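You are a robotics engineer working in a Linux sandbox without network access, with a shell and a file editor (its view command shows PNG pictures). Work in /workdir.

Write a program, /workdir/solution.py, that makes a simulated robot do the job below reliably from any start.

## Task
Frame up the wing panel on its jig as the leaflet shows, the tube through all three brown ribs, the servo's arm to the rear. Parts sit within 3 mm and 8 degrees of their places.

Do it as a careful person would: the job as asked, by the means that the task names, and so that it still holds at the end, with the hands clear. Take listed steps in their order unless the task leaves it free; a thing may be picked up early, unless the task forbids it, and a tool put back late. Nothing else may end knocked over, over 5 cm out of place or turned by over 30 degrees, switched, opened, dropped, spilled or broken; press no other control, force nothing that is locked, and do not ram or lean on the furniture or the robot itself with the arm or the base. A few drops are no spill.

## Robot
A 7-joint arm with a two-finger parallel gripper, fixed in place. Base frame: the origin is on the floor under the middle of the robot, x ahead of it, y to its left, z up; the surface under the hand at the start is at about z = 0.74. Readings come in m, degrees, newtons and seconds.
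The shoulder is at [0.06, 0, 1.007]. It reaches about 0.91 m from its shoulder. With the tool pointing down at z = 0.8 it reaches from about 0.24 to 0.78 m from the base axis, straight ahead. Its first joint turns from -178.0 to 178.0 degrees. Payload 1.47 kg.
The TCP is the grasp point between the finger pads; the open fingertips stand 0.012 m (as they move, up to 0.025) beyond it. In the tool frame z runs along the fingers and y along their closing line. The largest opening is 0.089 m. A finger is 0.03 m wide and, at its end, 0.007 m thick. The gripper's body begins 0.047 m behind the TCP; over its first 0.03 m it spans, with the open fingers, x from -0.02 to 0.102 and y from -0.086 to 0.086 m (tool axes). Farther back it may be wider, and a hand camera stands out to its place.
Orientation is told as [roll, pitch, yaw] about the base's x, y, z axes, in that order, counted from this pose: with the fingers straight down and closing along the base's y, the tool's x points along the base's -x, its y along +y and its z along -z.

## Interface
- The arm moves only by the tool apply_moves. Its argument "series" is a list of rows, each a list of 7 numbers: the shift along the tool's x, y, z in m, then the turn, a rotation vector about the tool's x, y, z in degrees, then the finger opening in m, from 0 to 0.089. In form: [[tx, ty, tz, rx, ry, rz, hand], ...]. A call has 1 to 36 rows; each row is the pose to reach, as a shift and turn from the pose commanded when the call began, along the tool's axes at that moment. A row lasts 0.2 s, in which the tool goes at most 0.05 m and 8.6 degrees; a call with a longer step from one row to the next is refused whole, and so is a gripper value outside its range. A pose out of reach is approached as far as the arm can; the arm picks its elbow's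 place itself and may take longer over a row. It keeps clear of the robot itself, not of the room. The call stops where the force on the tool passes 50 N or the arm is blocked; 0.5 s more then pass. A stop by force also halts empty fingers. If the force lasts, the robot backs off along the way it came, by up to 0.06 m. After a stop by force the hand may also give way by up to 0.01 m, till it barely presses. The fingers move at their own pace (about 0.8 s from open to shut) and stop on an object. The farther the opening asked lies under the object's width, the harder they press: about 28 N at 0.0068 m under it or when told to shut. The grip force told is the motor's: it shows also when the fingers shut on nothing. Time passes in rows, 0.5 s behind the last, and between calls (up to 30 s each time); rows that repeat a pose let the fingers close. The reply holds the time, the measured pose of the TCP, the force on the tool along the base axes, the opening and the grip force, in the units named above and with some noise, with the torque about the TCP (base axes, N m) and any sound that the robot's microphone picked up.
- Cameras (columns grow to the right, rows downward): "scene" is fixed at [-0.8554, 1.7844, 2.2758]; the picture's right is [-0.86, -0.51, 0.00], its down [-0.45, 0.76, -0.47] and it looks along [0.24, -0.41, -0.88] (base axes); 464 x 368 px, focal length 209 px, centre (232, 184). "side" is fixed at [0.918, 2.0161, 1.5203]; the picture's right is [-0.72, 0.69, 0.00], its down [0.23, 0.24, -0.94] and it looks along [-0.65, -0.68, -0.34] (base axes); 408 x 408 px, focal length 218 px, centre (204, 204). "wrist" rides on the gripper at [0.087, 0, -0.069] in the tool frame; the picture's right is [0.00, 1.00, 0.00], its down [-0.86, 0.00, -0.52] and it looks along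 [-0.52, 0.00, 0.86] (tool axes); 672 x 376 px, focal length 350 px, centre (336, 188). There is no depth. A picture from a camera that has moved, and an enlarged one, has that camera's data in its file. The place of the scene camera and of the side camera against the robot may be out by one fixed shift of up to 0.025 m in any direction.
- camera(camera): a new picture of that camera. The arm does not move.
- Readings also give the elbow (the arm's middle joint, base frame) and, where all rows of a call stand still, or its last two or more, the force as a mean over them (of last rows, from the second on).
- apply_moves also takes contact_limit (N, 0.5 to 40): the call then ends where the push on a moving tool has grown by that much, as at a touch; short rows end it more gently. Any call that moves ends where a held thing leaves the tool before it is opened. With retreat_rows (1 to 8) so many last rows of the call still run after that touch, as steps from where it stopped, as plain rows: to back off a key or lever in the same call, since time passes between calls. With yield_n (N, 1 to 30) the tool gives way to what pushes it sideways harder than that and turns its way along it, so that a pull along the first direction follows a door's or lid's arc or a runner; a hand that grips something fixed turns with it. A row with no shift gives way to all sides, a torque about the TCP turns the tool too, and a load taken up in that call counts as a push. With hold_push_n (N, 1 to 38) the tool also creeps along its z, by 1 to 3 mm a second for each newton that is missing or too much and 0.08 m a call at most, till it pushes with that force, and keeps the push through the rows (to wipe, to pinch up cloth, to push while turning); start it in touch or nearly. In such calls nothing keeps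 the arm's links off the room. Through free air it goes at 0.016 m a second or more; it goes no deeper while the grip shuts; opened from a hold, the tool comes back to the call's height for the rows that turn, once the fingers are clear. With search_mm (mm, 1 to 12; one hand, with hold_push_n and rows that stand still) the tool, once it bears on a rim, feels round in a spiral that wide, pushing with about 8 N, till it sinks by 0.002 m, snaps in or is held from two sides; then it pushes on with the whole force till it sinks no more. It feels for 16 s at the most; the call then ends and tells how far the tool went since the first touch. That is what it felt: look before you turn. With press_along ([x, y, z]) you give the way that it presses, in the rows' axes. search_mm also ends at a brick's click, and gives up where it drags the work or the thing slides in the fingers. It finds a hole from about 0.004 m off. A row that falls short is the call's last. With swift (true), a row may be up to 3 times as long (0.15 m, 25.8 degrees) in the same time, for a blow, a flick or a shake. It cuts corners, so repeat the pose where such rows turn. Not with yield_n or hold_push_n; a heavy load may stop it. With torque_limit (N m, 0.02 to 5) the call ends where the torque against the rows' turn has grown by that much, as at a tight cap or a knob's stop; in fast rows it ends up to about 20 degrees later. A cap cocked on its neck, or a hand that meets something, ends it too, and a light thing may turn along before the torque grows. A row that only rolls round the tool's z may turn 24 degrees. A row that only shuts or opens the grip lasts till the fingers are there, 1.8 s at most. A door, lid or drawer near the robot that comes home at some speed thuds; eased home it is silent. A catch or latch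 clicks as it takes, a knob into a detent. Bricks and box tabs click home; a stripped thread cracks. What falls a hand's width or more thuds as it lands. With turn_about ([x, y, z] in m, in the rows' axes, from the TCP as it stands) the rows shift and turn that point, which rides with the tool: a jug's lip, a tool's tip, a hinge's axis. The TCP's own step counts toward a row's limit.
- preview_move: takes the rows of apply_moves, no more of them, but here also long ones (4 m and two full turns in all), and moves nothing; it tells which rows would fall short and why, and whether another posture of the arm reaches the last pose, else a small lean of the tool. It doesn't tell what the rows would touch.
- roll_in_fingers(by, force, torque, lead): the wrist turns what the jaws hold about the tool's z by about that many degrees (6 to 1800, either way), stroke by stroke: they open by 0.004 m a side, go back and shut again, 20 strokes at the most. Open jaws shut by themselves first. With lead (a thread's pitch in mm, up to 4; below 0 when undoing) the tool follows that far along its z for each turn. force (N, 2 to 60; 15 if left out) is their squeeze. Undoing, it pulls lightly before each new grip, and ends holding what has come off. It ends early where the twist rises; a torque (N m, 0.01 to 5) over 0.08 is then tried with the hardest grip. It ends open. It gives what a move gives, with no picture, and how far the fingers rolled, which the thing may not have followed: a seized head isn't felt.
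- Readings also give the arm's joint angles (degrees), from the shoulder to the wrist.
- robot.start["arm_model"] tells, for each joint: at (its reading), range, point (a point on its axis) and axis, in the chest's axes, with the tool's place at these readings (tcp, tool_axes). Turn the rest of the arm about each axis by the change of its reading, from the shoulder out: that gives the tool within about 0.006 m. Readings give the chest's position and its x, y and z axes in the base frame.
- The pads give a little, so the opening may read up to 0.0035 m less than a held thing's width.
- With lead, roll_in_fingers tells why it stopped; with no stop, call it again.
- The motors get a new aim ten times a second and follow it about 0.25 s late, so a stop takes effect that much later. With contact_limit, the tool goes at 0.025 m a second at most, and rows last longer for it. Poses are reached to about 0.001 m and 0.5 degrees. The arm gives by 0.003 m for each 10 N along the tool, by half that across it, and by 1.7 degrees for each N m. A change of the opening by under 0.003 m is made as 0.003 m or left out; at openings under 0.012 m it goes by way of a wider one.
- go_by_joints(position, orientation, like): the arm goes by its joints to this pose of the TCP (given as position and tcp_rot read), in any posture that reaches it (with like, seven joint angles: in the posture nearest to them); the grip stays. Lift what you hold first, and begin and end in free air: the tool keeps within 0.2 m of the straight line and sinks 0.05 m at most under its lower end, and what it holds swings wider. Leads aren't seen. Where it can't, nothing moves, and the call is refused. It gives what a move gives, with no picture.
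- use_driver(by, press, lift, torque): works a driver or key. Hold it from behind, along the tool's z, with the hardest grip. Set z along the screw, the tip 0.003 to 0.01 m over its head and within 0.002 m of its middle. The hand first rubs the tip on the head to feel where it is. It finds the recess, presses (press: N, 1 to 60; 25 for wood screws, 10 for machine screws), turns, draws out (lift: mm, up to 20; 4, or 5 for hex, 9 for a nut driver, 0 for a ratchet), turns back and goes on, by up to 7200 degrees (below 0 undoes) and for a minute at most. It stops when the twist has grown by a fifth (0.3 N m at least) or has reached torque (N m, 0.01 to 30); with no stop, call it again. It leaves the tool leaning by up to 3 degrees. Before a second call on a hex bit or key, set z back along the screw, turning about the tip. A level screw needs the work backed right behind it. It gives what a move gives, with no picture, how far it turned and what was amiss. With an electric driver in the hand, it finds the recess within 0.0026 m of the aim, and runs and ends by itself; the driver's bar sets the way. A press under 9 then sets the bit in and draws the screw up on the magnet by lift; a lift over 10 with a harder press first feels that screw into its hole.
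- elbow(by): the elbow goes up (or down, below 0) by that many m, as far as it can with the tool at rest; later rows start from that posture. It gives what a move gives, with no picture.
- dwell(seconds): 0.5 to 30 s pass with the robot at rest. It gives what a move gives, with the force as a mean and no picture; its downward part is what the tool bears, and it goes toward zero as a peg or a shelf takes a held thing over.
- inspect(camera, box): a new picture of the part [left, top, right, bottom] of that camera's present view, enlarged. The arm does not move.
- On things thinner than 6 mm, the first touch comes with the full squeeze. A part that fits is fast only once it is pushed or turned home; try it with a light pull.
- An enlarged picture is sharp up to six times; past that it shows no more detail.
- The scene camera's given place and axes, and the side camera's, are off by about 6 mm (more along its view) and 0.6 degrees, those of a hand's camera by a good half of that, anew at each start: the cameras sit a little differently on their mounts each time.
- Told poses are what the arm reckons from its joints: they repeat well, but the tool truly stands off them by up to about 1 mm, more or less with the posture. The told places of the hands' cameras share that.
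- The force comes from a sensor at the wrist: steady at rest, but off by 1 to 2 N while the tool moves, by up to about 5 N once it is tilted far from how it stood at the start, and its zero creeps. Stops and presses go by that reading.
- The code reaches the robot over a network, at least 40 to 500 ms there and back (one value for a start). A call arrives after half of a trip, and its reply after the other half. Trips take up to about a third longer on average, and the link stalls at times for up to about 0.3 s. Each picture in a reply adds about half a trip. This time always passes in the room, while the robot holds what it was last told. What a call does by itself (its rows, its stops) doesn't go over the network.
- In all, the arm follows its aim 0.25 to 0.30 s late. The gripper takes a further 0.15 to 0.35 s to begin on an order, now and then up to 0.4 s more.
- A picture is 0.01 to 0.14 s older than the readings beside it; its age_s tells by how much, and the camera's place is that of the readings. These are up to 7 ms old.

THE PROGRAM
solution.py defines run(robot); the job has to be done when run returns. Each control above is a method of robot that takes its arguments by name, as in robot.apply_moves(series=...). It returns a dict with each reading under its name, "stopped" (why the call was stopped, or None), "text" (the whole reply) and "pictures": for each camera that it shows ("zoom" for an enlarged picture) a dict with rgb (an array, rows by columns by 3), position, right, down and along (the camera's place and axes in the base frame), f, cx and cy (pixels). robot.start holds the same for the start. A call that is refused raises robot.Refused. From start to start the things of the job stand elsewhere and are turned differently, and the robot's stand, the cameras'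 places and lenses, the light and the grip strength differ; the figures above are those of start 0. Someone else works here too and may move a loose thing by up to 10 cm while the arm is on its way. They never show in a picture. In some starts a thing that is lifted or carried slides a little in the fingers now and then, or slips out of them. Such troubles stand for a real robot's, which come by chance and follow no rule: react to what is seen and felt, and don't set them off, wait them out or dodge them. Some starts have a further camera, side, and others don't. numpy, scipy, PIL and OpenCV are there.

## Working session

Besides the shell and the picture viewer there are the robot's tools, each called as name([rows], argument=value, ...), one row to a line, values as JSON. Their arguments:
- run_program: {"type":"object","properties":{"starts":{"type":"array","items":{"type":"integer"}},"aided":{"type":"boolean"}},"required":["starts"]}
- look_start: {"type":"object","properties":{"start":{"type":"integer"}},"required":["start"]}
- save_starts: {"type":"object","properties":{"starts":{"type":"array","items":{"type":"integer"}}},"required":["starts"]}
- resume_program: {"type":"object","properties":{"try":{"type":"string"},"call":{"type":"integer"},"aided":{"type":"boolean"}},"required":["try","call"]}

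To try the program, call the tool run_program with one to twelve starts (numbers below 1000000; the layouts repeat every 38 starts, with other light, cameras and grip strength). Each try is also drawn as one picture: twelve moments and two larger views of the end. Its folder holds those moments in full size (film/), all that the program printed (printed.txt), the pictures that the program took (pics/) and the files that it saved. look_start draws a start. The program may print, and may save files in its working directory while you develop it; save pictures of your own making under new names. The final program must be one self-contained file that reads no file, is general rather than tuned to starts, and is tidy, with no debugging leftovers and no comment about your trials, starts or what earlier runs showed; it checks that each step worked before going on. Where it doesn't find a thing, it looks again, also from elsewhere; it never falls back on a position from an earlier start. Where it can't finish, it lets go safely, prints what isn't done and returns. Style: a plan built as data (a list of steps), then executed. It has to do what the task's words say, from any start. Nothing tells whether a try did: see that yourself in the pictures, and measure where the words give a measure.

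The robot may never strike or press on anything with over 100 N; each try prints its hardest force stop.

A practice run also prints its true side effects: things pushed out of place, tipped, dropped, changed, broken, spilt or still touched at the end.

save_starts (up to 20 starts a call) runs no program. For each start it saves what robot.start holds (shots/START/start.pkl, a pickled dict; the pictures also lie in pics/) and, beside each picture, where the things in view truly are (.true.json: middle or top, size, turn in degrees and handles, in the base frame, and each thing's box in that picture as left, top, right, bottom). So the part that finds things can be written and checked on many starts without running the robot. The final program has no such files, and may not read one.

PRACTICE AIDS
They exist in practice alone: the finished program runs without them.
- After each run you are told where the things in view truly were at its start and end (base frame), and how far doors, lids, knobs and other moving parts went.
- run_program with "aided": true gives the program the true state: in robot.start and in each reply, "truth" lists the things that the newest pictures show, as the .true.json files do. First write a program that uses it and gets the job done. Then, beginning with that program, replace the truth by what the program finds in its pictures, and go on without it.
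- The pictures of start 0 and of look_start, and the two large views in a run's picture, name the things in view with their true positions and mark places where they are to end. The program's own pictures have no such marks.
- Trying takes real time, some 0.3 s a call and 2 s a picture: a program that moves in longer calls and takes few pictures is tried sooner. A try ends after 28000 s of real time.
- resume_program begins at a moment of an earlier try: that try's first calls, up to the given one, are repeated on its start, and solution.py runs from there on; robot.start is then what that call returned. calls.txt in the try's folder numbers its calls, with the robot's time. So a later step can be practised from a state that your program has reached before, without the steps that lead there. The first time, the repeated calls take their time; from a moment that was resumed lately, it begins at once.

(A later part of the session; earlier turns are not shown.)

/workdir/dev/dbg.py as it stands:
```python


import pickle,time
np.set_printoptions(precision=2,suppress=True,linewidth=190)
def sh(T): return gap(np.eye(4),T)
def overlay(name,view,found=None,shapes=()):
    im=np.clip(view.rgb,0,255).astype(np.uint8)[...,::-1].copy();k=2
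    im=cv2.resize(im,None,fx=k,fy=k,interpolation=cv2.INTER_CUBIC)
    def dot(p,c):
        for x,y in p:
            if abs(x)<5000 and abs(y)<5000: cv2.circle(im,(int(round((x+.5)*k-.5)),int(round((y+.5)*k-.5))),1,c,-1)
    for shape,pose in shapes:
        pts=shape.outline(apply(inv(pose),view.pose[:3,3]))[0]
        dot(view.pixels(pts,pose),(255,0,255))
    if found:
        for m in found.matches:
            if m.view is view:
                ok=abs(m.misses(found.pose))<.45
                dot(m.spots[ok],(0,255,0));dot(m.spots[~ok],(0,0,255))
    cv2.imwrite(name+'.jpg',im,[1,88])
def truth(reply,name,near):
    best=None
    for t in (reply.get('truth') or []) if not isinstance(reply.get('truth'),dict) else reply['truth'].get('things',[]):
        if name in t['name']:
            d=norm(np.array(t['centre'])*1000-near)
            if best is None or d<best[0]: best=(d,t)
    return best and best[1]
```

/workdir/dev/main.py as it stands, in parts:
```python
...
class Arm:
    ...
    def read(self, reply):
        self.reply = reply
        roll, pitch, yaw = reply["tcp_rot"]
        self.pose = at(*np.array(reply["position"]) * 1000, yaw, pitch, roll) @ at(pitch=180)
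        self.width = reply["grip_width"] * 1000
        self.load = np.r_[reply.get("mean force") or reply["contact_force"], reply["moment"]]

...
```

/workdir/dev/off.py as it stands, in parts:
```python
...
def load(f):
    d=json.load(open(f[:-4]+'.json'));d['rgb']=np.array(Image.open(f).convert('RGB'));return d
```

```bash
cd /workdir/dev; cat src/30_vision.py; cat off.py; cat d1.py; ls ../runs | tail -30
```

```text
# ---------------------------------------------------------------- pictures

JIG_BLUE = np.array([88, 123, 168])
PAINTS = {  # per paint: a measure that is higher on it than round it, the least step at its edge, its least value
    "wood": (lambda r, g, b: (r - b) / (r + b + 10), 0.12, 0.1),
    "yellow": (lambda r, g, b: np.clip((r - b) / (r + b + 10), 0.2, 1), 0.12, 0.5),
    "orange": (lambda r, g, b: (r - g) / (r + g + 10), 0.1, 0.18),
    "black": (lambda r, g, b: -np.log(np.sqrt((r - g) ** 2 + (g - b) ** 2) + 15), 0.25, -3.4),
    "white": (lambda r, g, b: np.log((2 * np.minimum(r, b) - np.maximum(r, b)).clip(0) + 30), 0.25, 4.8),
    "blue": (lambda r, g, b: (b - np.maximum(r, g)) / (b + np.maximum(r, g) + 10), 0.07, 0.05),
    "line": (lambda r, g, b: np.log(r + g + b + 30), 0.03, None),
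    "shade": (lambda r, g, b: np.log(r + g + b + 30), 0.08, None),
}


class View:
    """A picture of the hand camera, with the place of the camera and of what hides things from it."""

    def __init__(self, picture, balance, mounting):
        self.rgb = cv2.GaussianBlur(picture["rgb"].astype(np.float32), (0, 0), 0.6) * np.float32(balance)
        self.f, self.centre = picture["f"], np.array([picture["cx"], picture["cy"]]) - 0.5
        axes = Rotation.from_matrix(np.transpose([picture[k] for k in ("right", "down", "along")]))
        self.told = frame(axes.as_matrix(), np.array(picture["position"]) * 1000)
        self.pose = self.told @ mounting
        self.screens = []  # (solid, pose) of the fingers

    def channel(self, paint):
        return PAINTS[paint][0](*cv2.split(self.rgb))

    def shows(self, paint):
        return self.channel(paint) > PAINTS[paint][2]

    def covered(self, solids):
        """The mask of the pixels on or next to these (solid, pose)."""
        mask = np.zeros(self.rgb.shape[:2], np.uint8)
        for solid, pose in solids:
            for piece in solid.hull.pieces:
                cv2.fillConvexPoly(mask, cv2.convexHull(np.int32(self.pixels(piece, pose).round().clip(-9999, 9999))), 1)
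        return cv2.dilate(mask, np.ones((5, 5))) > 0

    def pixels(self, points, pose=np.eye(4)):
        """Where points given in the frame pose show; those behind the camera fall far outside."""
        seen = apply(inv(self.pose) @ pose, points)
        return seen[..., :2] / np.maximum(seen[..., 2:], 1e-3) * self.f + self.centre

    def inside(self, pixels, margin=0):
        return ((pixels > margin) & (pixels < np.array(self.rgb.shape[1::-1]) - 1 - margin)).all(-1)

    def ground(self, pixels, height):
        """The points at that height which show at these pixels."""
        rays = np.c_[(pixels - self.centre) / self.f, np.ones(len(pixels))] @ self.pose[:3, :3].T
        return self.pose[:3, 3] + rays * ((height - self.pose[2, 3]) / np.minimum(rays[:, 2], -1e-3))[:, None]

    def hit(self, solid, pose, points, swell=0.0):
        back = inv(pose)
        return solid.hit(apply(back, self.pose[:3, 3]), apply(back, points), swell)

    def clear(self, points, screens, swell=0.8):
        """Which points are in the picture and hidden neither by the fingers nor by these screens."""
        free = self.inside(self.pixels(points), 3)
        for solid, pose in [*self.screens, *screens]:
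            free[free] = self.hit(solid, pose, points[free], swell) > 1
        return free

    def trace(self, paint, pose, points, along, out, reach):
        """Looks across each point's edge, reach to either side, for the paint's border or a thin line."""
        spots = self.pixels(points, pose)
        tangent = unit(self.pixels(points + 0.1 * along, pose) - spots)
        normal = tangent[:, ::-1] * (-1, 1)
        if out is not None:
            normal *= np.sign(((self.pixels(points + 0.1 * out, pose) - spots) * normal).sum(1))[:, None]
        scale = self.f / apply(inv(self.pose) @ pose, points)[:, 2]
        span = max(reach * np.median(scale), 1.5)
        steps = np.arange(-np.ceil(span) - 4, np.ceil(span) + 4.1, 0.5)
        grid = np.float32(spots[:, None] + normal[:, None] * steps[:, None])
        colours = np.mean([cv2.remap(self.rgb, grid + np.float32(k * tangent[:, None]), None, cv2.INTER_CUBIC,
                                     borderMode=cv2.BORDER_REPLICATE) for k in (-1, 0, 1)], 0).clip(0)
        profile = PAINTS[paint][0](*np.moveaxis(colours, 2, 0))
        before, middle, after = profile[:, :-12], profile[:, 6:-6], profile[:, 12:]
        if out is None:
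            answer, strength = middle - (before + after) / 2, middle - np.maximum(before, after)
            merit = answer
        else:
            answer, strength = norm(colours[:, 4:-8] - colours[:, 8:-4], axis=2), before - after
            strength = abs(strength) if paint == "shade" else strength
            merit = np.sqrt(answer) * strength
        steps = steps[7:-7]
        left, peak, right = answer[:, :-2], answer[:, 1:-1], answer[:, 2:]
        good = (peak >= left) & (peak > right) & (strength[:, 1:-1] > PAINTS[paint][1])
        best = np.arange(len(points)), np.argmax(good * merit[:, 1:-1] * np.exp(-(steps / span) ** 2), 1)
        bend = np.minimum(left[best] - 2 * peak[best] + right[best], -1e-9)
        shift = steps[best[1]] + np.clip(0.25 * (left[best] - right[best]) / bend, -0.5, 0.5)
        found = good[best]
        return Match(self, points[found], (spots + normal * shift[:, None])[found], normal[found], scale[found],
                     len(points))


@dataclass
class Match:
    """Points of a model and the edges found for them in one view."""
    view: View
    points: np.ndarray
    spots: np.ndarray
    normals: np.ndarray
    scales: np.ndarray
    sought: int

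    def misses(self, pose):
        return ((self.view.pixels(self.points, pose) - self.spots) * self.normals).sum(1) / self.scales


def solve(misses, spread, start, width):
    """The step that makes the misses small, outliers aside, where it is expected within spread of zero."""
    step, stiffness = start.copy(), np.diag(1 / np.square(spread))
    for _ in range(5):
        miss = misses(step)
        slopes = np.transpose([(misses(step + 0.01 * nudge) - miss) / 0.01 for nudge in np.eye(len(step))])
        weighted = slopes.T / (1 + (miss / width) ** 2) / 0.3 ** 2
        step -= np.linalg.solve(weighted @ slopes + stiffness, weighted @ miss + stiffness @ step)
    return step


@dataclass
class Fit:
    """A fitted pose, the share of the model's visible points that lie on an edge there, and their number."""
    pose: np.ndarray
    share: float
    count: int
    matches: list

    @property
    def worth(self):
        return self.count * self.share ** 2


def fit(match, guess, spread, reaches, pivot=np.eye(4)):
    """Moves a model from guess onto the edges that match(pose, reach) finds; spread is in pivot's axes."""
    def posed(step):
        return guess @ pivot @ twist(step) @ inv(pivot)

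    step = np.zeros(6)
    for reach in reaches:
        matches = match(posed(step), reach)
        if sum(len(m.points) for m in matches) < 8:
            return Fit(guess, 0.0, 0, [])
        step = solve(lambda s: np.concatenate([m.misses(posed(s)) for m in matches]), spread, step, reach / 2.5)
    count = sum(np.sum(abs(m.misses(posed(step))) < 0.45) for m in matches)
    return Fit(posed(step), count / sum(m.sought for m in matches), int(count), matches)


def fit_shape(views, shape, guess, spread, reaches, others, pivot=np.eye(4)):
    """Fits a part by its edges. others are the (solid, pose) of all that may hide it or blend with it."""
    def trace(view, pose, reach, coat, paint, points, along, out):
        beside = apply(pose, points + 0.5 * out)
        free = view.clear(beside, []) & view.clear(apply(pose, points - 0.5 * out), [])
        for other, place in [*others, *[(other, pose) for other in shape.coats if other is not coat]]:
            depth = view.hit(other.hull, place, beside[free], 0.3)
            free[free] = np.isinf(depth) if other.paint == paint else depth > 0.985
        return [view.trace(paint, pose, points[free], along[free], out[free], reach)] if free.any() else []

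    def match(pose, reach):
        matches = []
        for view, coat in product(views, shape.coats):
            eye = apply(inv(pose), view.pose[:3, 3])
            matches += trace(view, pose, reach, coat, coat.paint, *coat.outline(eye))
            if coat.paint == "yellow":
                matches += trace(view, pose, reach, coat, "shade", *coat.creases(eye))
        return matches

    return fit(match, guess, spread, reaches, pivot)


def slack(shape, shift, roll):
    """The spread of a part's pose whose ends may be off by shift."""
    turn = np.degrees(2 * shift / shape.size[0])
    return np.array([shift, shift, shift, roll, turn, turn])


def fit_jig(views, guess, others=(), rough=0):
    """Fits the jig by its printed lines and the borders of its blue. It may be rough mm off."""
    screens = [(shape.hull, place) for shape, place in others if shape not in FIXTURES]

    def matcher(paint, points, along, out=None):
        def match(pose, reach):
            seen = [view.clear(apply(pose, points), [*screens, (JIG_FITTINGS, pose)]) for view in views]
            return [view.trace(paint, pose, points[free], along[free], None if out is None else out[free], reach)
                    for view, free in zip(views, seen) if free.any()]
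        return match

    borders, lines = matcher("blue", *JIG_BORDERS), matcher("line", *JIG_LINES)
    if rough:
        guess = fit(borders, guess, (rough, rough, rough, 0.3, 0.3, 2), (rough, rough / 2, 2, 1.5)).pose
        return fit(lines, guess, (3, 3, 3, 1, 1, 1), (1.5, 1, 0.7, 0.7))
    return fit(lambda *place: lines(*place) + borders(*place), guess, (1, 1, 0.7, 0.05, 0.05, 0.2), (3, 1.5, 1, 0.7))


def blobs(mask):
    """The pixels of each connected patch of a mask, the largest first."""
    count, labels, stats, _ = cv2.connectedComponentsWithStats(np.uint8(mask))
    for label in sorted(range(1, count), key=lambda k: -stats[k, cv2.CC_STAT_AREA]):
        yield np.argwhere(labels == label)[:, ::-1]


def rectangle(points):
    """The middle, length, width and heading of the smallest rectangle round some points."""
    middle, (a, b), angle = cv2.minAreaRect(np.float32(points[:, :2]))
    return np.array(middle), max(a, b), min(a, b), angle + 90 * (b > a)


def spot_jig(view, height):
    """The rough pose of the jig if the largest blue patch is all of it, and that patch's middle."""
    blue = view.shows("blue")
    patch = next(blobs(cv2.morphologyEx(np.uint8(blue), cv2.MORPH_CLOSE, np.ones((7, 7)))), ())
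    if len(patch) < 1500:
        return None, None
    middle, length, width, angle = rectangle(view.ground(patch, height))
    if abs(length - 380) > 30 or abs(width - 200) > 20:
        return None, middle
    poses = [at(*middle, height, angle + turn) for turn in (90, -90)]
    bays = [np.clip(view.pixels([0, -60, 0], pose).astype(int), 0, np.array(blue.shape[::-1]) - 1) for pose in poses]
    return poses[np.argmax([view.channel("wood")[row, column] for column, row in bays])], middle


def clues(view, paint, jig, others):
    """The pixels of a paint that nothing known accounts for, and for each pixel how well a part would fit there."""
    x, y, _ = apply(inv(jig), view.ground(np.argwhere(view.rgb[..., 0] > -1)[:, ::-1], jig[2, 3] + MAT)).T
    off_mat = np.maximum(abs(x + 22) - 178, abs(y) - 400).reshape(view.rgb.shape[:2])
    blind = (off_mat > (-2 if paint == "wood" else 50)) | view.covered(
        [*view.screens, *[(other, place) for other, place in others if other.paint == paint]])
    mask = cv2.morphologyEx(np.uint8(view.shows(paint) & ~blind), cv2.MORPH_OPEN, np.ones((3, 3)))
    nearness = 1 / (1 + cv2.distanceTransform(1 - mask, cv2.DIST_L2, 3) / 3)
    blind |= view.covered([(other, place) for other, place in others if other not in FIXTURES])
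    return mask, np.pad(np.maximum(nearness, 0.3 * blind)[1:-1, 1:-1], 1, constant_values=0.3)


def hunt(views, shape, jig, others):
    """Rough poses for a part that may lie anyhow in these views: random throws that climb onto its paint."""
    dice = np.random.default_rng(0)
    coats = [(*coat.skin(90 if coat is shape else 20, dice), [clues(view, coat.paint, jig, others) for view in views])
             for coat in shape.coats[:2]]
    patches = [(view, patch) for view, (mask, _) in zip(views, coats[0][2]) for patch in blobs(mask) if len(patch) > 40]

    def merit(turns, middles):
        total = 0
        for points, normals, maps in coats:
            places = (points - shape.middle) @ turns.transpose(0, 2, 1) + middles[:, None]
            for view, (_, nearness) in zip(views, maps):
                columns, rows = np.int32(view.pixels(places).round().clip(0, np.array(nearness.shape[::-1]) - 1)).T
                facing = np.einsum("ki,nji,nj->kn", normals, turns, view.pose[:3, 3] - middles).clip(1)
                total += (nearness[rows, columns] * facing).sum(0) / facing.sum(0)
            total -= 0.3 * (jig[2, 3] + TABLE_TOP - 2 - places[..., 2].min(1)).clip(0)
        return total

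    def throw(roll):
        view, patch = patches[dice.integers(len(patches))]
        a, b = view.ground(dice.choice(patch, 2), jig[2, 3] + dice.uniform(TABLE_TOP, 30))
        pose = at(*a, np.degrees(np.arctan2(*(b - a)[1::-1])), 0, roll)
        return pose[:3, :3], apply(pose, shape.middle - dice.choice(coats[0][0]))

    poses = []
    for roll in (0, 90, -90) if patches else ():
        turns, middles = map(np.array, zip(*[throw(roll) for _ in range(2000)]))
        merits = merit(turns, middles)
        for count in (150, 40, 12):
            keep = np.argsort(-merits)[:count]
            turns, middles, merits = turns[keep], middles[keep], merits[keep]
            for _ in range(40):
                steps = dice.normal(size=(count, 6)) * slack(shape, 4, 12) * (shape.size[0] / 30, 1, 1, 1, 1, 1)
                steps *= 10 ** dice.uniform(-1, 0, (count, 1))
                tried = (turns @ Rotation.from_rotvec(steps[:, 3:], degrees=True).as_matrix(),
                         middles + np.einsum("nij,nj->ni", turns, steps[:, :3]))
                gained = merit(*tried)
                better = gained > merits
                turns[better], middles[better], merits[better] = tried[0][better], tried[1][better], gained[better]
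        poses += [frame(turns[k], middles[k]) @ at(yaw=flip) @ at(*-shape.middle)
                  for k in np.argsort(-merits)[:6:2] for flip in (0, 180)]
    return poses
import json,glob,os,sys
from PIL import Image
exec(open('/workdir/dev/main.py').read());exec(open('/workdir/dev/dbg.py').read())
def pics(run,cam='wrist'):
    return sorted(glob.glob(f'/workdir/runs/{run}/pics/*_{cam}.png'))
def load(f):
    d=json.load(open(f[:-4]+'.json'));d['rgb']=np.array(Image.open(f).convert('RGB'));return d
exec(open('off.py').read())
import re
def setup(run):
    l=[x for x in open(f'/workdir/runs/{run}/log.txt') if x.startswith('JIG')][0]
    n=np.array(re.findall(r'-?\d+\.?\d*',l),float);return twist(n[:6]),twist(n[6:])
if __name__=='__main__':
    run='017_start6';J,M=setup(run);fs=pics(run)
    k=1.7;xs=np.arange(-240,170,1/k);ys=np.arange(-420,420,1/k)
    P=np.stack([*np.meshgrid(xs,ys,indexing='ij'),np.full((len(xs),len(ys)),-2.)],-1).reshape(-1,3)
    best=np.full(len(P),1e9);out=np.zeros((len(P),3),np.float32)
    for f in fs[-75:]:
        v=View(load(f),np.ones(3),M);e=apply(inv(J),v.pose[:3,3]);px=v.pixels(P,J)
        cost=norm(P[:,:2]-e[:2],axis=1)/(e[2]+2);ok=v.inside(px,2)&(px[:,1]<200)&(cost<best)
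        if ok.any():
            best[ok]=cost[ok];out[ok]=v.rgb[px[ok,1].round().astype(int),px[ok,0].round().astype(int)]
    im=np.uint8(out.clip(0,255).reshape(len(xs),len(ys),3)[...,::-1]).copy()
    for y in range(-400,401,50): cv2.putText(im,str(y),(int((y+420)*k),12),0,.4,(255,255,255));cv2.line(im,(int((y+420)*k),0),(int((y+420)*k),20),(255,255,255))
    for x in range(-200,161,50): cv2.putText(im,str(x),(2,int((x+240)*k)),0,.4,(255,255,255));cv2.line(im,(0,int((x+240)*k)),(20,int((x+240)*k)),(255,255,255))
    cv2.imwrite('/tmp/m.png',im)
014_start4
015_start0
016_start0
017_start10
017_start5
017_start6
017_start7
017_start8
017_start9
018_start13
018_start15
018_start16
018_start22
018_start25
018_start26
018_start27
018_start28
019_start0
020_start39
020_start40
020_start41
020_start45
020_start46
020_start49
020_start50
020_start51
020_start54
020_start55
020_start56
020_start61
```

```bash
cd /workdir/runs; ls 020_start51; for s in 51 49; do echo == $s; head -75 020_start$s/log.txt | cut -c1-190; done
```

```text
calls.txt
film
film.png
log.txt
pics
printed.txt
solution.py
== 51
JIG [618.18 -41.64 761.07  -0.05   0.22  -0.07] [-2.18  1.55 -0.39 -0.16 -0.18 -0.33] [0.96 1.   1.05]
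BROWN [array([-109.,  227.]), array([ 56., 301.]), array([-109.,  338.])]
   fit[measure] n16 0.96 670 [ 0.34  0.31 -0.02 -0.09 -0.07  0.02] T-m [ 1.8  1.3 -0.3] yaw 0.0 tilt 0
   AT tall spar t 54 err 428.5 [ -19.73 -226.11  -11.35   -0.18   -0.02   -0.01] 
   GRASP [-20.   0.   3.] yaw 0 (0, 14)
   fit[take] n17 1.00 455 [ 0.    0.09  0.02  0.03  0.01 -0.05] T-m [ 1.8  1.2 -0.3] yaw 0.0 tilt 0
    tips c [ -39.24 -226.37   -3.87] F [-0.1  -0.1   0.    0.03 -0.01  0.  ] w 13.6 
    tips c [ -39.63 -225.58   -9.47] F [-0.2  -0.1   0.1   0.03 -0.02  0.01] w 13.6 
   fit[sight] n18 1.00 165 [-0.   -0.71  0.    0.   -0.   -0.08] T-m [ 1.8  0.4 -0.1] yaw -90.0 tilt 0
   jig[sight] 0.95 363 [ 0.06 -0.02 -0.27 -0.01  0.    0.02]
    part c [-36.59  -1.01  13.49] F [ 0.   -0.12 -0.05  0.    0.02  0.01] w 2.7 
    part c [-35.82   0.18  11.78] F [ 0.02 -0.28 -0.18  0.01  0.03  0.  ] w 2.7 
    part   [-35.82   0.19   9.88] F [ 0.    0.33 -0.18 -0.04 -0.04  0.01] w 2.7 
    part   [-35.54   0.14   8.32] F [ 0.39  0.43  0.97 -0.1  -0.05 -0.02] w 2.7 
    part   [-35.54   0.05   6.56] F [ 0.3   0.78  1.31 -0.3  -0.05 -0.04] w 2.7 
    part   [-35.24   0.75   6.06] F [-0.17 -0.34  1.59 -0.32 -0.04 -0.04] w 2.7 
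    part   [-35.03   1.76   4.26] F [-0.47  0.07  2.3  -0.25 -0.02 -0.05] w 2.7 
    part   [-34.83   1.8    4.23] F [-2.44  0.09  6.74 -0.2   0.04 -0.05] w 2.7 
    part   [-34.68   1.85   4.19] F [-1.67  0.    7.84 -0.23  0.   -0.05] w 2.7 
    part   [-34.58   1.85   4.09] F [-2.59  0.05  9.8  -0.17  0.03 -0.05] w 2.7 
    part   [-36.42   1.5    4.25] F [ 2.16  0.97  0.66 -0.11 -0.05 -0.13] w 3.2 
   SINK 4.3
    part c [-36.72   0.08  14.99] F [-0.12  0.25 -0.31 -0.01 -0.05  0.  ] w 2.7 
    part c [-35.42  -1.31  11.38] F [ 0.08  0.27 -0.15 -0.02 -0.03  0.01] w 2.7 
    part   [-35.51  -1.41   9.28] F [-0.19  0.09 -0.09 -0.01 -0.02 -0.01] w 2.7 
    part   [-35.31  -0.21   7.28] F [-0.03  0.06  0.02 -0.02  0.02  0.  ] w 2.7 
    part   [-35.93  -1.41   5.28] F [ 0.3  -0.03 -0.03  0.04 -0.05 -0.08] w 3.2 
    part   [-35.83  -0.2    4.05] F [-0.15 -0.33  1.53  0.01 -0.02  0.  ] w 2.7 
    part   [-35.73  -0.2    4.05] F [-1.37  0.08  4.59  0.01  0.04 -0.08] w 2.7 
    part   [-35.43  -0.3    3.95] F [-3.09  0.33  8.27 -0.05  0.06  0.  ] w 2.7 
    part   [-36.26  -0.26   4.01] F [ 0.91 -0.15  0.56 -0.04  0.   -0.1 ] w 3.2 
   SINK 4.2
    part c [-35.34  -0.56  14.12] F [-0.16  0.13 -0.17 -0.01  0.    0.  ] w 2.7 
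    part c [-35.48  -0.21  11.59] F [-0.03  0.02 -0.07  0.    0.02 -0.01] w 2.7 
    part   [-35.37  -0.16   9.53] F [-0.37  0.2  -0.06 -0.04 -0.07  0.01] w 2.7 
    part   [-35.36  -0.26   7.53] F [-0.23  0.19  0.03 -0.05 -0.04  0.01] w 2.7 
    part   [-35.31   0.64   5.53] F [-0.3   0.27  0.07 -0.08 -0.03  0.01] w 2.7 
    part   [-35.17  -0.51   4.29] F [-0.42  0.24  1.26 -0.25 -0.03  0.03] w 2.7 
    part   [-35.    -0.61   3.89] F [-2.65 -0.28  5.95 -0.26  0.04  0.06] w 2.7 
    part   [-34.86  -0.61   3.89] F [-3.15 -0.21  6.8  -0.26  0.05  0.06] w 2.7 
    part   [-34.77  -0.56   3.85] F [-3.05  0.92  9.67 -0.19  0.03  0.07] w 2.7 
    part   [-36.13   0.19   3.72] F [ 0.32  0.15  0.74 -0.11 -0.03 -0.07] w 3.2 
   SINK 4.2
    part c [-36.06   1.09  13.55] F [-0.11 -0.04  0.05 -0.01 -0.01  0.01] w 2.7 
    part c [-35.71   0.34  11.33] F [-0.07  0.18  0.04 -0.01  0.02  0.02] w 2.7 
    part   [-35.61   1.34  10.23] F [-0.01 -0.25 -0.04  0.01 -0.03  0.  ] w 2.7 
    part   [-36.55   0.54   8.02] F [ 0.31 -0.14 -0.03 -0.01 -0.04 -0.04] w 2.7 
    part   [-36.44   0.4    5.86] F [ 0.23 -0.24 -0.21  0.02 -0.04 -0.04] w 2.7 
    part   [-35.74   0.34   4.15] F [-0.18 -0.23  0.75  0.14 -0.03  0.  ] w 2.7 
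    part   [-35.69   1.04   3.95] F [ 0.27 -1.25  2.89  0.18 -0.05 -0.04] w 2.7 
    part   [-35.4    1.14   3.86] F [-3.34 -0.52  8.09  0.15  0.04  0.  ] w 2.7 
    part   [-36.34   1.39   4.09] F [ 0.2  -0.22  0.62  0.1  -0.04 -0.04] w 2.7 
   SINK 4.2
    part c [-36.43   0.53  13.48] F [ 0.02 -0.18 -0.05  0.02 -0.05 -0.01] w 2.7 
    part c [-37.3   -0.06  11.82] F [ 0.31 -0.23 -0.05  0.03 -0.02 -0.04] w 2.7 
    part   [-36.93   0.04   9.82] F [-0.13 -0.04  0.04  0.   -0.07 -0.04] w 2.7 
    part   [-36.31  -0.06   7.82] F [ 0.48  0.12  0.38  0.   -0.03 -0.1 ] w 3.2 
    part   [-37.1   -0.01   6.28] F [ 1.23  0.    0.53  0.09 -0.04 -0.18] w 3.2 
    part   [-36.7   -0.11   4.08] F [ 0.86  0.02  0.77  0.09 -0.06 -0.13] w 3.2 
    part   [-36.25  -0.06   3.95] F [-0.7   0.1   4.13  0.03 -0.01 -0.14] w 3.2 
    part   [-36.2   -0.11   3.88] F [-0.47 -0.01  5.67 -0.01 -0.04 -0.11] w 3.2 
    part   [-36.1   -0.11   3.88] F [-1.27  0.11  7.59  0.06 -0.01 -0.02] w 3.2 
    part   [-36.1   -0.01   3.78] F [-3.    0.33 11.44 -0.05  0.06 -0.12] w 3.2 
    part   [-37.42  -0.01   3.88] F [ 1.64 -0.24  0.33  0.03 -0.07 -0.23] w 3.2 
   SINK 4.1
    part c [-36.56  -2.07  13.82] F [-0.31  0.1   0.01 -0.03 -0.01  0.03] w 2.7 
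    part c [-36.53  -1.82  11.55] F [-0.45 -0.08  0.14 -0.01 -0.03  0.03] w 2.7 
    part   [-35.69  -0.97   9.82] F [-0.18  0.2   0.37  0.1   0.04  0.06] w 2.7 
    part   [-36.15  -1.41   7.49] F [ 0.34  0.07 -0.01 -0.04  0.03  0.  ] w 2.7 
    part   [-36.14  -1.51   5.29] F [ 0.2  -0.1  -0.1   0.02  0.02  0.  ] w 2.7 
    part   [-36.03  -1.41   4.29] F [ 0.19 -0.08 -0.05  0.01  0.01  0.  ] w 2.7 
    part   [-35.63  -1.51   3.89] F [-1.75  0.15  4.08 -0.04  0.03  0.01] w 2.7 
    part   [-35.54  -1.51   3.79] F [-1.06  0.12  5.31  0.01  0.02  0.03] w 2.7 
    part   [-35.44  -1.5    3.79] F [-1.91  0.18  7.23 -0.02  0.03  0.02] w 2.7 
    part   [-35.44  -1.6    3.79] F [-2.92  0.28  9.24 -0.09  0.04  0.01] w 2.7 
== 49
JIG [ 569.24 -141.08  761.13   -0.03    0.15    0.02] [-1.16  1.19  1.84  0.6  -0.11  0.18] [0.91 0.99 1.12]
BROWN [array([-109.,  227.]), array([ 56., 301.]), array([-109.,  338.])]
   fit[measure] n16 0.96 649 [ 0.14  0.22  0.14  0.05 -0.06  0.01] T-m [ 0.6  0.9 -0.4] yaw 0.0 tilt 0
   AT tall spar t 55 err 428.3 [ -19.74 -226.    -11.47   -0.02   -0.06   -0.03] 
   GRASP [-20.   0.   3.] yaw 0 (0, 14)
   fit[take] n17 0.99 485 [ 0.01  0.08  0.02 -0.    0.01 -0.  ] T-m [ 0.6  0.8 -0.5] yaw 0.0 tilt 0
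    tips c [ -39.5  -225.79   -3.93] F [-0.2   0.   -0.1   0.   -0.03  0.01] w 13.6 
    tips c [ -39.91 -225.41   -9.43] F [-0.2   0.2   0.2  -0.03 -0.03  0.  ] w 13.6 
   fit[sight] n18 1.00 173 [-0.   -0.48  0.    0.   -0.   -0.04] T-m [ 0.6  0.7 -0.2] yaw -90.0 tilt 0
   jig[sight] 0.94 356 [ 0.3  -0.01 -0.3  -0.   -0.    0.02]
    part c [-36.05  -0.13  13.92] F [-0.06  0.01 -0.03  0.03 -0.03  0.  ] w 2.7 
    part c [-35.84  -0.02  11.92] F [-0.12  0.12  0.07  0.02 -0.01  0.01] w 2.7 
    part   [-36.03  -0.22   9.42] F [ 0.08 -0.06 -0.28 -0.01  0.03 -0.01] w 2.7 
    part   [-35.93  -0.57   7.65] F [ 0.05 -0.03  1.2  -0.32  0.    0.02] w 2.7 
    part   [-35.58   0.98   6.42] F [ 0.12 -0.4   1.44 -0.3   0.04 -0.02] w 2.7 
    part   [-35.93   1.33   6.05] F [ 0.7  -0.64  1.54 -0.35  0.02 -0.01] w 2.7 
    part   [-36.07   2.22   3.25] F [ 0.11 -0.21 -0.16 -0.07  0.05  0.  ] w 2.7 
    part   [-35.36   1.72   1.25] F [-0.77  0.94  0.37 -0.04 -0.01  0.01] w 2.7 
    part   [-35.36   1.87   0.21] F [-0.91  0.28  2.08  0.28 -0.01  0.01] w 2.7 
    part   [-35.36   1.87  -0.09] F [-1.33  0.18  4.55  0.26  0.    0.01] w 2.7 
    part   [-35.26   1.82  -0.05] F [-2.56  0.77  7.32  0.24  0.02  0.01] w 2.7 
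    part   [-36.31   1.77   0.08] F [ 2.18 -0.78  0.38  0.17 -0.08  0.  ] w 2.7 
   SINK 0.4
   fit[measure] n22 0.93 347 [ 0.03  0.16  0.3   0.6  -0.22  0.01] T-m [ 1.  -0.6 -0.6] yaw -90.0 tilt 0
   AT tall spar t 108 err 1.7 [-36.12   1.4    0.53   0.72   0.14 -90.01] [-1.4  -0.12  0.53  0.72  0.14 -0.01]
DONE tall spar t 108 real 154
   fit[measure] n26 0.94 459 [-0.11  0.29  0.18  0.49 -0.11  0.  ] T-m [ 0.8  0.8 -0.5] yaw 0.0 tilt 0
   AT low spar t 118 err 488.6 [ -20.03 -260.24  -11.3     0.45   -0.04   -0.  ] 
   GRASP [-20.   0.   3.] yaw 0 (0, 14)
   fit[take] n27 0.89 402 [ 0.01  0.07  0.02  0.02  0.01 -0.07] T-m [ 0.8  0.8 -0.5] yaw 0.0 tilt 0
    tips c [ -40.11 -259.96   -3.86] F [-0.19 -0.1  -0.14 -0.01 -0.01 -0.01] w 14.8 
    tips c [ -39.62 -259.43   -9.96] F [-0.09  0.1   0.06 -0.04 -0.01  0.  ] w 14.8 
   fit[sight] n28 0.98 196 [-0.   -0.48  0.    0.   -0.   -0.06] T-m [ 0.8  0.6 -0.4] yaw -90.0 tilt 1
   jig[sight] 0.97 314 [ 0.07  0.33 -0.14 -0.05 -0.01 -0.03]
    part c [34.62 -0.51 14.35] F [ 0.18  0.1  -0.17 -0.02 -0.05  0.  ] w 2.7 
    part c [33.92  0.39 12.35] F [-0.12  0.21 -0.11 -0.05 -0.03  0.  ] w 2.7 
    part   [34.23  0.59  9.95] F [-0.02 -0.09 -0.06  0.04 -0.03  0.  ] w 2.7 
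    part   [34.13  0.4   8.22] F [ 0.17 -0.14  0.56 -0.07  0.    0.02] w 2.7 
    part   [34.13  0.17  6.92] F [ 0.11 -0.14  1.42 -0.23  0.02  0.01] w 2.7 
    part   [33.78  0.7   6.32] F [ 0.69 -0.76  1.45 -0.23 -0.03  0.01] w 2.7 
    part   [33.84  0.85  4.49] F [-0.18  0.27  3.19 -0.17  0.03  0.  ] w 2.7 
    part   [33.94  0.75  4.49] F [-0.85  0.5   4.86 -0.16  0.06  0.01] w 2.7 
    part   [34.14  0.8   4.35] F [-1.62  0.77  6.72 -0.16  0.08 -0.01] w 2.7 
    part   [34.33  0.7   4.35] F [-1.74  0.37  9.24 -0.12  0.05  0.01] w 2.7 
    part   [33.64  1.4   4.45] F [ 0.73 -0.59  0.99 -0.08  0.   -0.02] w 2.7 
   SINK 4.5
    part c [33.83 -0.9  14.02] F [ 0.08 -0.17 -0.07  0.09  0.01 -0.01] w 2.7 
    part c [34.02 -0.66 11.62] F [ 0.26 -0.07  0.03  0.02  0.01  0.  ] w 2.7 
    part   [34.03 -0.36  9.82] F [ 0.02  0.08  0.    0.01  0.   -0.01] w 2.7 
    part   [33.93 -0.46  7.52] F [-0.22 -0.2   0.04  0.04 -0.07  0.  ] w 2.7 
    part   [33.84 -0.56  5.52] F [-0.41 -0.19  0.12  0.02 -0.05  0.  ] w 2.7 
    part   [34.39 -0.46  4.62] F [-0.02 -0.26  1.82  0.22 -0.03  0.  ] w 2.7 
    part   [34.49 -0.46  4.52] F [-1.81  0.57  6.56  0.09  0.02 -0.03] w 2.7 
    part   [34.69 -0.56  4.52] F [-2.6   1.08  8.67 -0.02  0.04  0.  ] w 2.7 
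    part   [33.81  0.04  4.62] F [ 0.05 -0.72  1.21  0.05 -0.01 -0.03] w 2.7 
   SINK 4.7
    part c [35.42 -0.26 14.12] F [-0.09 -0.31  0.    0.02  0.   -0.01] w 2.7 
    part c [34.58  0.73 11.99] F [-0.16 -0.3   1.57  0.28 -0.03 -0.01] w 2.7 
    part   [34.01  0.6   9.56] F [-0.67  0.26 -1.16 -0.28  0.07  0.12] w 3.2 
    part   [34.68  0.99  9.46] F [-1.14 -0.33 -1.51 -0.28  0.04  0.19] w 3.2 
    part   [33.71  2.14  8.52] F [-0.53  0.2  -1.54 -0.23  0.02  0.09] w 3.2 
    part   [34.25  2.34  7.52] F [-1.08 -0.33 -1.16 -0.22  0.03  0.17] w 3.2 
    part   [33.48  2.7   7.86] F [-0.42 -1.22 -1.35 -0.24  0.02  0.07] w 3.2 
    part   [33.63  2.69  7.09] F [-0.46 -2.8  -0.39 -0.18  0.02  0.08] w 3.2 
    part   [33.63  2.69  6.99] F [-0.47 -2.77 -0.37 -0.11  0.03  0.08] w 3.2 
    part   [33.93  3.14  5.06] F [-0.54 -2.77 -0.05 -0.13  0.01  0.1 ] w 3.2 
    part   [34.02  2.69  3.12] F [ 0.48 -2.48  1.02 -0.07  0.    0.12] w 3.2 
    part   [34.12  3.09  1.32] F [ 0.27 -2.6   0.78 -0.04 -0.02  0.13] w 3.2 
    part   [34.28  3.09  0.12] F [-2.09 -1.07  4.   -0.11  0.12  0.14] w 3.2 
    part   [34.41  3.09  0.12] F [-0.46 -1.26  4.91 -0.1   0.06  0.14] w 3.2 
    part   [34.46  3.09  0.12] F [-2.74  0.32  7.56 -0.09  0.11  0.12] w 3.2 
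    part   [34.17  3.04  0.15] F [ 2.04 -2.27 -0.27 -0.14 -0.03  0.12] w 3.2 
   SINK 0.4
   fit[measure] n32 0.96 364 [-0.18 -0.14  0.6   1.05 -0.13  0.27] T-m [ 0.8 -1.1 -0.8] yaw -90.0 tilt 0
   AT low spar t 201 err 2.9 [ 34.11   2.65   0.87   1.05   0.1  -90.01] [-2.65  0.11  0.87  1.05  0.1  -0.01]
```

save_starts(starts=[39,40,41,45,46,49,50,51,54,55,56,61])

```text
shots/39: start.pkl, pics/000_scene.true.json, pics/000_wrist.true.json, pics/000_side.true.json
shots/40: start.pkl, pics/000_scene.true.json, pics/000_wrist.true.json, pics/000_side.true.json
shots/41: start.pkl, pics/000_scene.true.json, pics/000_wrist.true.json, pics/000_side.true.json
shots/45: start.pkl, pics/000_scene.true.json, pics/000_wrist.true.json, pics/000_side.true.json
shots/46: start.pkl, pics/000_scene.true.json, pics/000_wrist.true.json, pics/000_side.true.json
shots/49: start.pkl, pics/000_scene.true.json, pics/000_wrist.true.json, pics/000_side.true.json
shots/50: start.pkl, pics/000_scene.true.json, pics/000_wrist.true.json, pics/000_side.true.json
shots/51: start.pkl, pics/000_scene.true.json, pics/000_wrist.true.json, pics/000_side.true.json
shots/54: start.pkl, pics/000_scene.true.json, pics/000_wrist.true.json, pics/000_side.true.json
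shots/55: start.pkl, pics/000_scene.true.json, pics/000_wrist.true.json, pics/000_side.true.json
shots/56: start.pkl, pics/000_scene.true.json, pics/000_wrist.true.json, pics/000_side.true.json
shots/61: start.pkl, pics/000_scene.true.json, pics/000_wrist.true.json, pics/000_side.true.json
```

```bash
cd /workdir; python3 - <<'E'
import json,re,numpy as np
np.set_printoptions(precision=1,suppress=True,linewidth=200)
t=json.load(open('shots/49/pics/000_scene.true.json'));t=t if isinstance(t,list) else t.get('things')
for x in t[:30]: print({k:v for k,v in x.items() if k!='box'})
E
```

```text
{'name': 'tall slotted spar', 'centre': [0.55, -0.366, 0.757], 'size': [0.344, 0.003, 0.016], 'yaw': 0.0, 'tilt': 0, 'foot_top_z': [0.749, 0.765]}
{'name': 'low slotted spar', 'centre': [0.55, -0.4, 0.755], 'size': [0.344, 0.003, 0.012], 'yaw': 0.0, 'tilt': 0, 'foot_top_z': [0.749, 0.761]}
{'name': 'root rib', 'centre': [0.461, 0.198, 0.761], 'size': [0.003, 0.124, 0.025], 'yaw': -90.0, 'tilt': 0, 'foot_top_z': [0.749, 0.774]}
{'name': 'root rib', 'centre': [0.626, 0.161, 0.761], 'size': [0.003, 0.124, 0.025], 'yaw': -90.0, 'tilt': 0, 'foot_top_z': [0.749, 0.774]}
{'name': 'root rib', 'centre': [0.461, 0.087, 0.761], 'size': [0.003, 0.124, 0.025], 'yaw': -90.0, 'tilt': 0, 'foot_top_z': [0.749, 0.774]}
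{'name': 'wing rib', 'centre': [0.461, 0.235, 0.761], 'size': [0.003, 0.124, 0.025], 'yaw': -90.0, 'tilt': 0, 'foot_top_z': [0.749, 0.774]}
{'name': 'wing rib', 'centre': [0.461, 0.161, 0.761], 'size': [0.003, 0.124, 0.025], 'yaw': -90.0, 'tilt': 0, 'foot_top_z': [0.749, 0.774]}
{'name': 'wing rib', 'centre': [0.461, 0.124, 0.761], 'size': [0.003, 0.124, 0.025], 'yaw': -90.0, 'tilt': 0, 'foot_top_z': [0.749, 0.774]}
{'name': 'wing rib', 'centre': [0.626, 0.235, 0.761], 'size': [0.003, 0.124, 0.025], 'yaw': -90.0, 'tilt': 0, 'foot_top_z': [0.749, 0.774]}
{'name': 'wing rib', 'centre': [0.626, 0.198, 0.761], 'size': [0.003, 0.124, 0.025], 'yaw': -90.0, 'tilt': 0, 'foot_top_z': [0.749, 0.774]}
{'name': 'wing rib', 'centre': [0.626, 0.124, 0.761], 'size': [0.003, 0.124, 0.025], 'yaw': -90.0, 'tilt': 0, 'foot_top_z': [0.749, 0.774]}
{'name': 'carbon joiner tube', 'centre': [0.42, -0.03, 0.761], 'size': [0.15, 0.008, 0.008], 'yaw': -90.0, 'tilt': 0, 'foot_top_z': [0.757, 0.765]}
{'name': 'servo mount', 'centre': [0.389, -0.288, 0.759], 'size': [0.035, 0.063, 0.02], 'yaw': 126.0, 'tilt': 0, 'foot_top_z': [0.749, 0.769]}
{'name': 'wing servo', 'centre': [0.376, -0.095, 0.764], 'size': [0.012, 0.038, 0.03], 'yaw': 113.0, 'tilt': 0, 'foot_top_z': [0.749, 0.779]}
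{'name': 'carbon top spar', 'centre': [0.55, -0.434, 0.762], 'size': [0.344, 0.008, 0.006], 'yaw': 0.0, 'tilt': 0, 'foot_top_z': [0.759, 0.765]}
{'name': 'leading edge strip', 'centre': [0.55, -0.468, 0.766], 'size': [0.344, 0.011, 0.014], 'yaw': 0.0, 'tilt': 0, 'foot_top_z': [0.759, 0.773]}
```

```bash
cd /workdir; python3 - <<'E'
import json,re,numpy as np
np.set_printoptions(precision=1,suppress=True,linewidth=200)
for s in (39,40,41,45,46,49,50,51,54,55,56,61):
    T={}
    for c in ('scene','wrist','side'):
        t=json.load(open(f'shots/{s}/pics/000_{c}.true.json'));t=t if isinstance(t,list) else t.get('things')
        for x in t: T[x['name']]=x
    L=open(f'runs/020_start{s}/log.txt').read().split('\n')
    J=np.array(re.findall(r'-?\d+\.?\d*',[l for l in L if l.startswith('JIG')][0]),float)
    out=[]
    for n in ('tall slotted spar','low slotted spar','carbon top spar','carbon joiner tube'):
        if n in T: out.append(np.array(T[n]['centre'][:2])*1000-J[:2])
    print(s,J[:2],J[6:12],*out,[k for k in T if 'jig' in k])
    for l in L:
        if 'AT tall' in l and 'err 4' in l or 'AT low' in l and 'err 4' in l: print('    ',l[:90]); 
E
```

```text
39 [ 619.5 -138.4] [ 1.  -1.2 -3.7 -0.1  0.1  0.2] [ -19.5 -227.6] [-149.5  108.4] []
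        AT tall spar t 66 err 428.3 [ -19.55 -226.    -11.3    -0.12   -0.05   -0.01] 
        AT low spar t 141 err 488.5 [ -19.56 -259.93  -11.6     0.1    -0.11    0.14] 
40 [671.6 -90.8] [-1.5  1.7  4.2 -0.2  0.  -0.1] [ -21.6 -225.2] [ -21.6 -259.1] [ -21.6 -293.1] [-151.6  110.8] ['wing jig']
        AT tall spar t 50 err 428.5 [ -19.72 -226.03  -11.39   -0.1     0.01    0.02] 
        AT low spar t 158 err 488.7 [ -20.53 -260.27  -11.31   -0.07    0.18   -0.05] 
41 [668.8 -39.1] [-1.4  2.9  0.2  0.1 -0.3  0. ] [ -18.8 -226.9] [ -18.8 -260.9] [ -18.8 -294.9] [-148.8  109.1] []
        AT tall spar t 70 err 428.3 [ -20.12 -226.    -11.31   -0.11   -0.     -0.09] 
        AT tall spar t 102 err 428.5 [ -20.15 -226.05  -11.5     0.22   -0.13   -0.07] 
        AT low spar t 179 err 487.6 [ -19.98 -259.56  -11.32    0.17   -0.13   -0.12] 
45 [670.6 -40.4] [-2.6  1.2 -1.   0.2 -0.   0.1] [ -20.6 -225.6] [ -20.6 -259.6] [ -20.6 -293.6] [-150.6  110.4] []
        AT tall spar t 52 err 428.5 [ -19.99 -226.03  -11.64   -0.09   -0.15   -0.02] 
        AT low spar t 114 err 488.4 [ -19.97 -259.72  -11.56    0.17   -0.24    0.09] 
46 [621.  -90.7] [ 5.3  3.   4.1  0.3 -0.  -0.1] [ -21.  -225.3] [ -21.  -259.3] [ -21.  -293.3] [-151.   110.7] []
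        AT tall spar t 63 err 428.5 [ -19.87 -226.    -11.58   -0.08   -0.01    0.02] 
        AT low spar t 134 err 488.7 [ -20.39 -260.04  -11.68   -0.02    0.08    0.06] 
49 [ 569.2 -141.1] [-1.2  1.2  1.8  0.6 -0.1  0.2] [ -19.2 -224.9] [ -19.2 -258.9] [ -19.2 -292.9] [-149.2  111.1] []
        AT tall spar t 55 err 428.3 [ -19.74 -226.    -11.47   -0.02   -0.06   -0.03] 
        AT low spar t 118 err 488.6 [ -20.03 -260.24  -11.3     0.45   -0.04   -0.  ] 
50 [618.6   9.8] [ 2.6 -0.9 -5.3  0.2  0.2 -0.1] [ -18.6 -225.8] [ -18.6 -259.8] [ -18.6 -293.8] [-148.6  110.2] []
        AT tall spar t 54 err 428.2 [ -19.77 -225.82  -11.68    0.06   -0.02   -0.01] 
        AT low spar t 162 err 488.1 [ -19.98 -259.81  -11.48    0.08   -0.12   -0.04] 
51 [618.2 -41.6] [-2.2  1.6 -0.4 -0.2 -0.2 -0.3] [ -18.2 -224.4] [ -18.2 -258.4] [ -18.2 -292.4] [-148.2  111.6] []
        AT tall spar t 54 err 428.5 [ -19.73 -226.11  -11.35   -0.18   -0.02   -0.01] 
        AT low spar t 708 err 488.4 [ -20.01 -260.19  -11.18    0.21   -0.18   -0.07] 
54 [ 479.6 -396.5] [ 0.8 -0.8 -2.2 -0.2 -0.  -0.1] [-172.6 -145.5] [-196.6 -169.5] [-220.6 -193.5] [-26.6 184.5] []
        AT tall spar t 50 err 428.2 [ -19.88 -225.95  -11.63    0.13    0.07   -0.07] 
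        AT low spar t 105 err 487.9 [ -20.05 -259.73  -11.34    0.03   -0.14   -0.07] 
55 [669.5 -89.4] [ 1.6 -0.2 -1.2 -0.1 -0.3  0.1] [ -19.5 -226.6] [ -19.5 -260.6] [ -19.5 -294.6] [-149.5  109.4] []
        AT tall spar t 61 err 428.4 [ -20.09 -226.05  -11.43   -0.05   -0.01   -0.06] 
        AT low spar t 129 err 487.9 [ -19.8  -260.02  -11.41   -0.04   -0.22   -0.12] 
56 [670.5 -90.3] [-4.  -4.1  1.2  0.2 -0.2 -0.2] [ -20.5 -225.7] [ -20.5 -259.7] [ -20.5 -293.7] [-150.5  110.3] []
        AT tall spar t 53 err 428.3 [ -19.93 -225.95  -11.3    -0.15   -0.08   -0.05] 
        AT low spar t 112 err 487.9 [ -19.81 -259.95  -11.08   -0.07    0.13   -0.08] 
61 [670.1 -89.4] [ 1.2 -0.1 -4.9 -0.2 -0.2  0.2] [ -20.1 -226.6] [ -20.1 -260.6] [ -20.1 -294.6] [-150.1  109.4] []
        AT tall spar t 62 err 428.3 [ -19.85 -225.98  -11.25   -0.08   -0.01   -0.04] 
        AT low spar t 126 err 488.2 [ -20.22 -259.9   -11.15   -0.01   -0.09   -0.06] 
```

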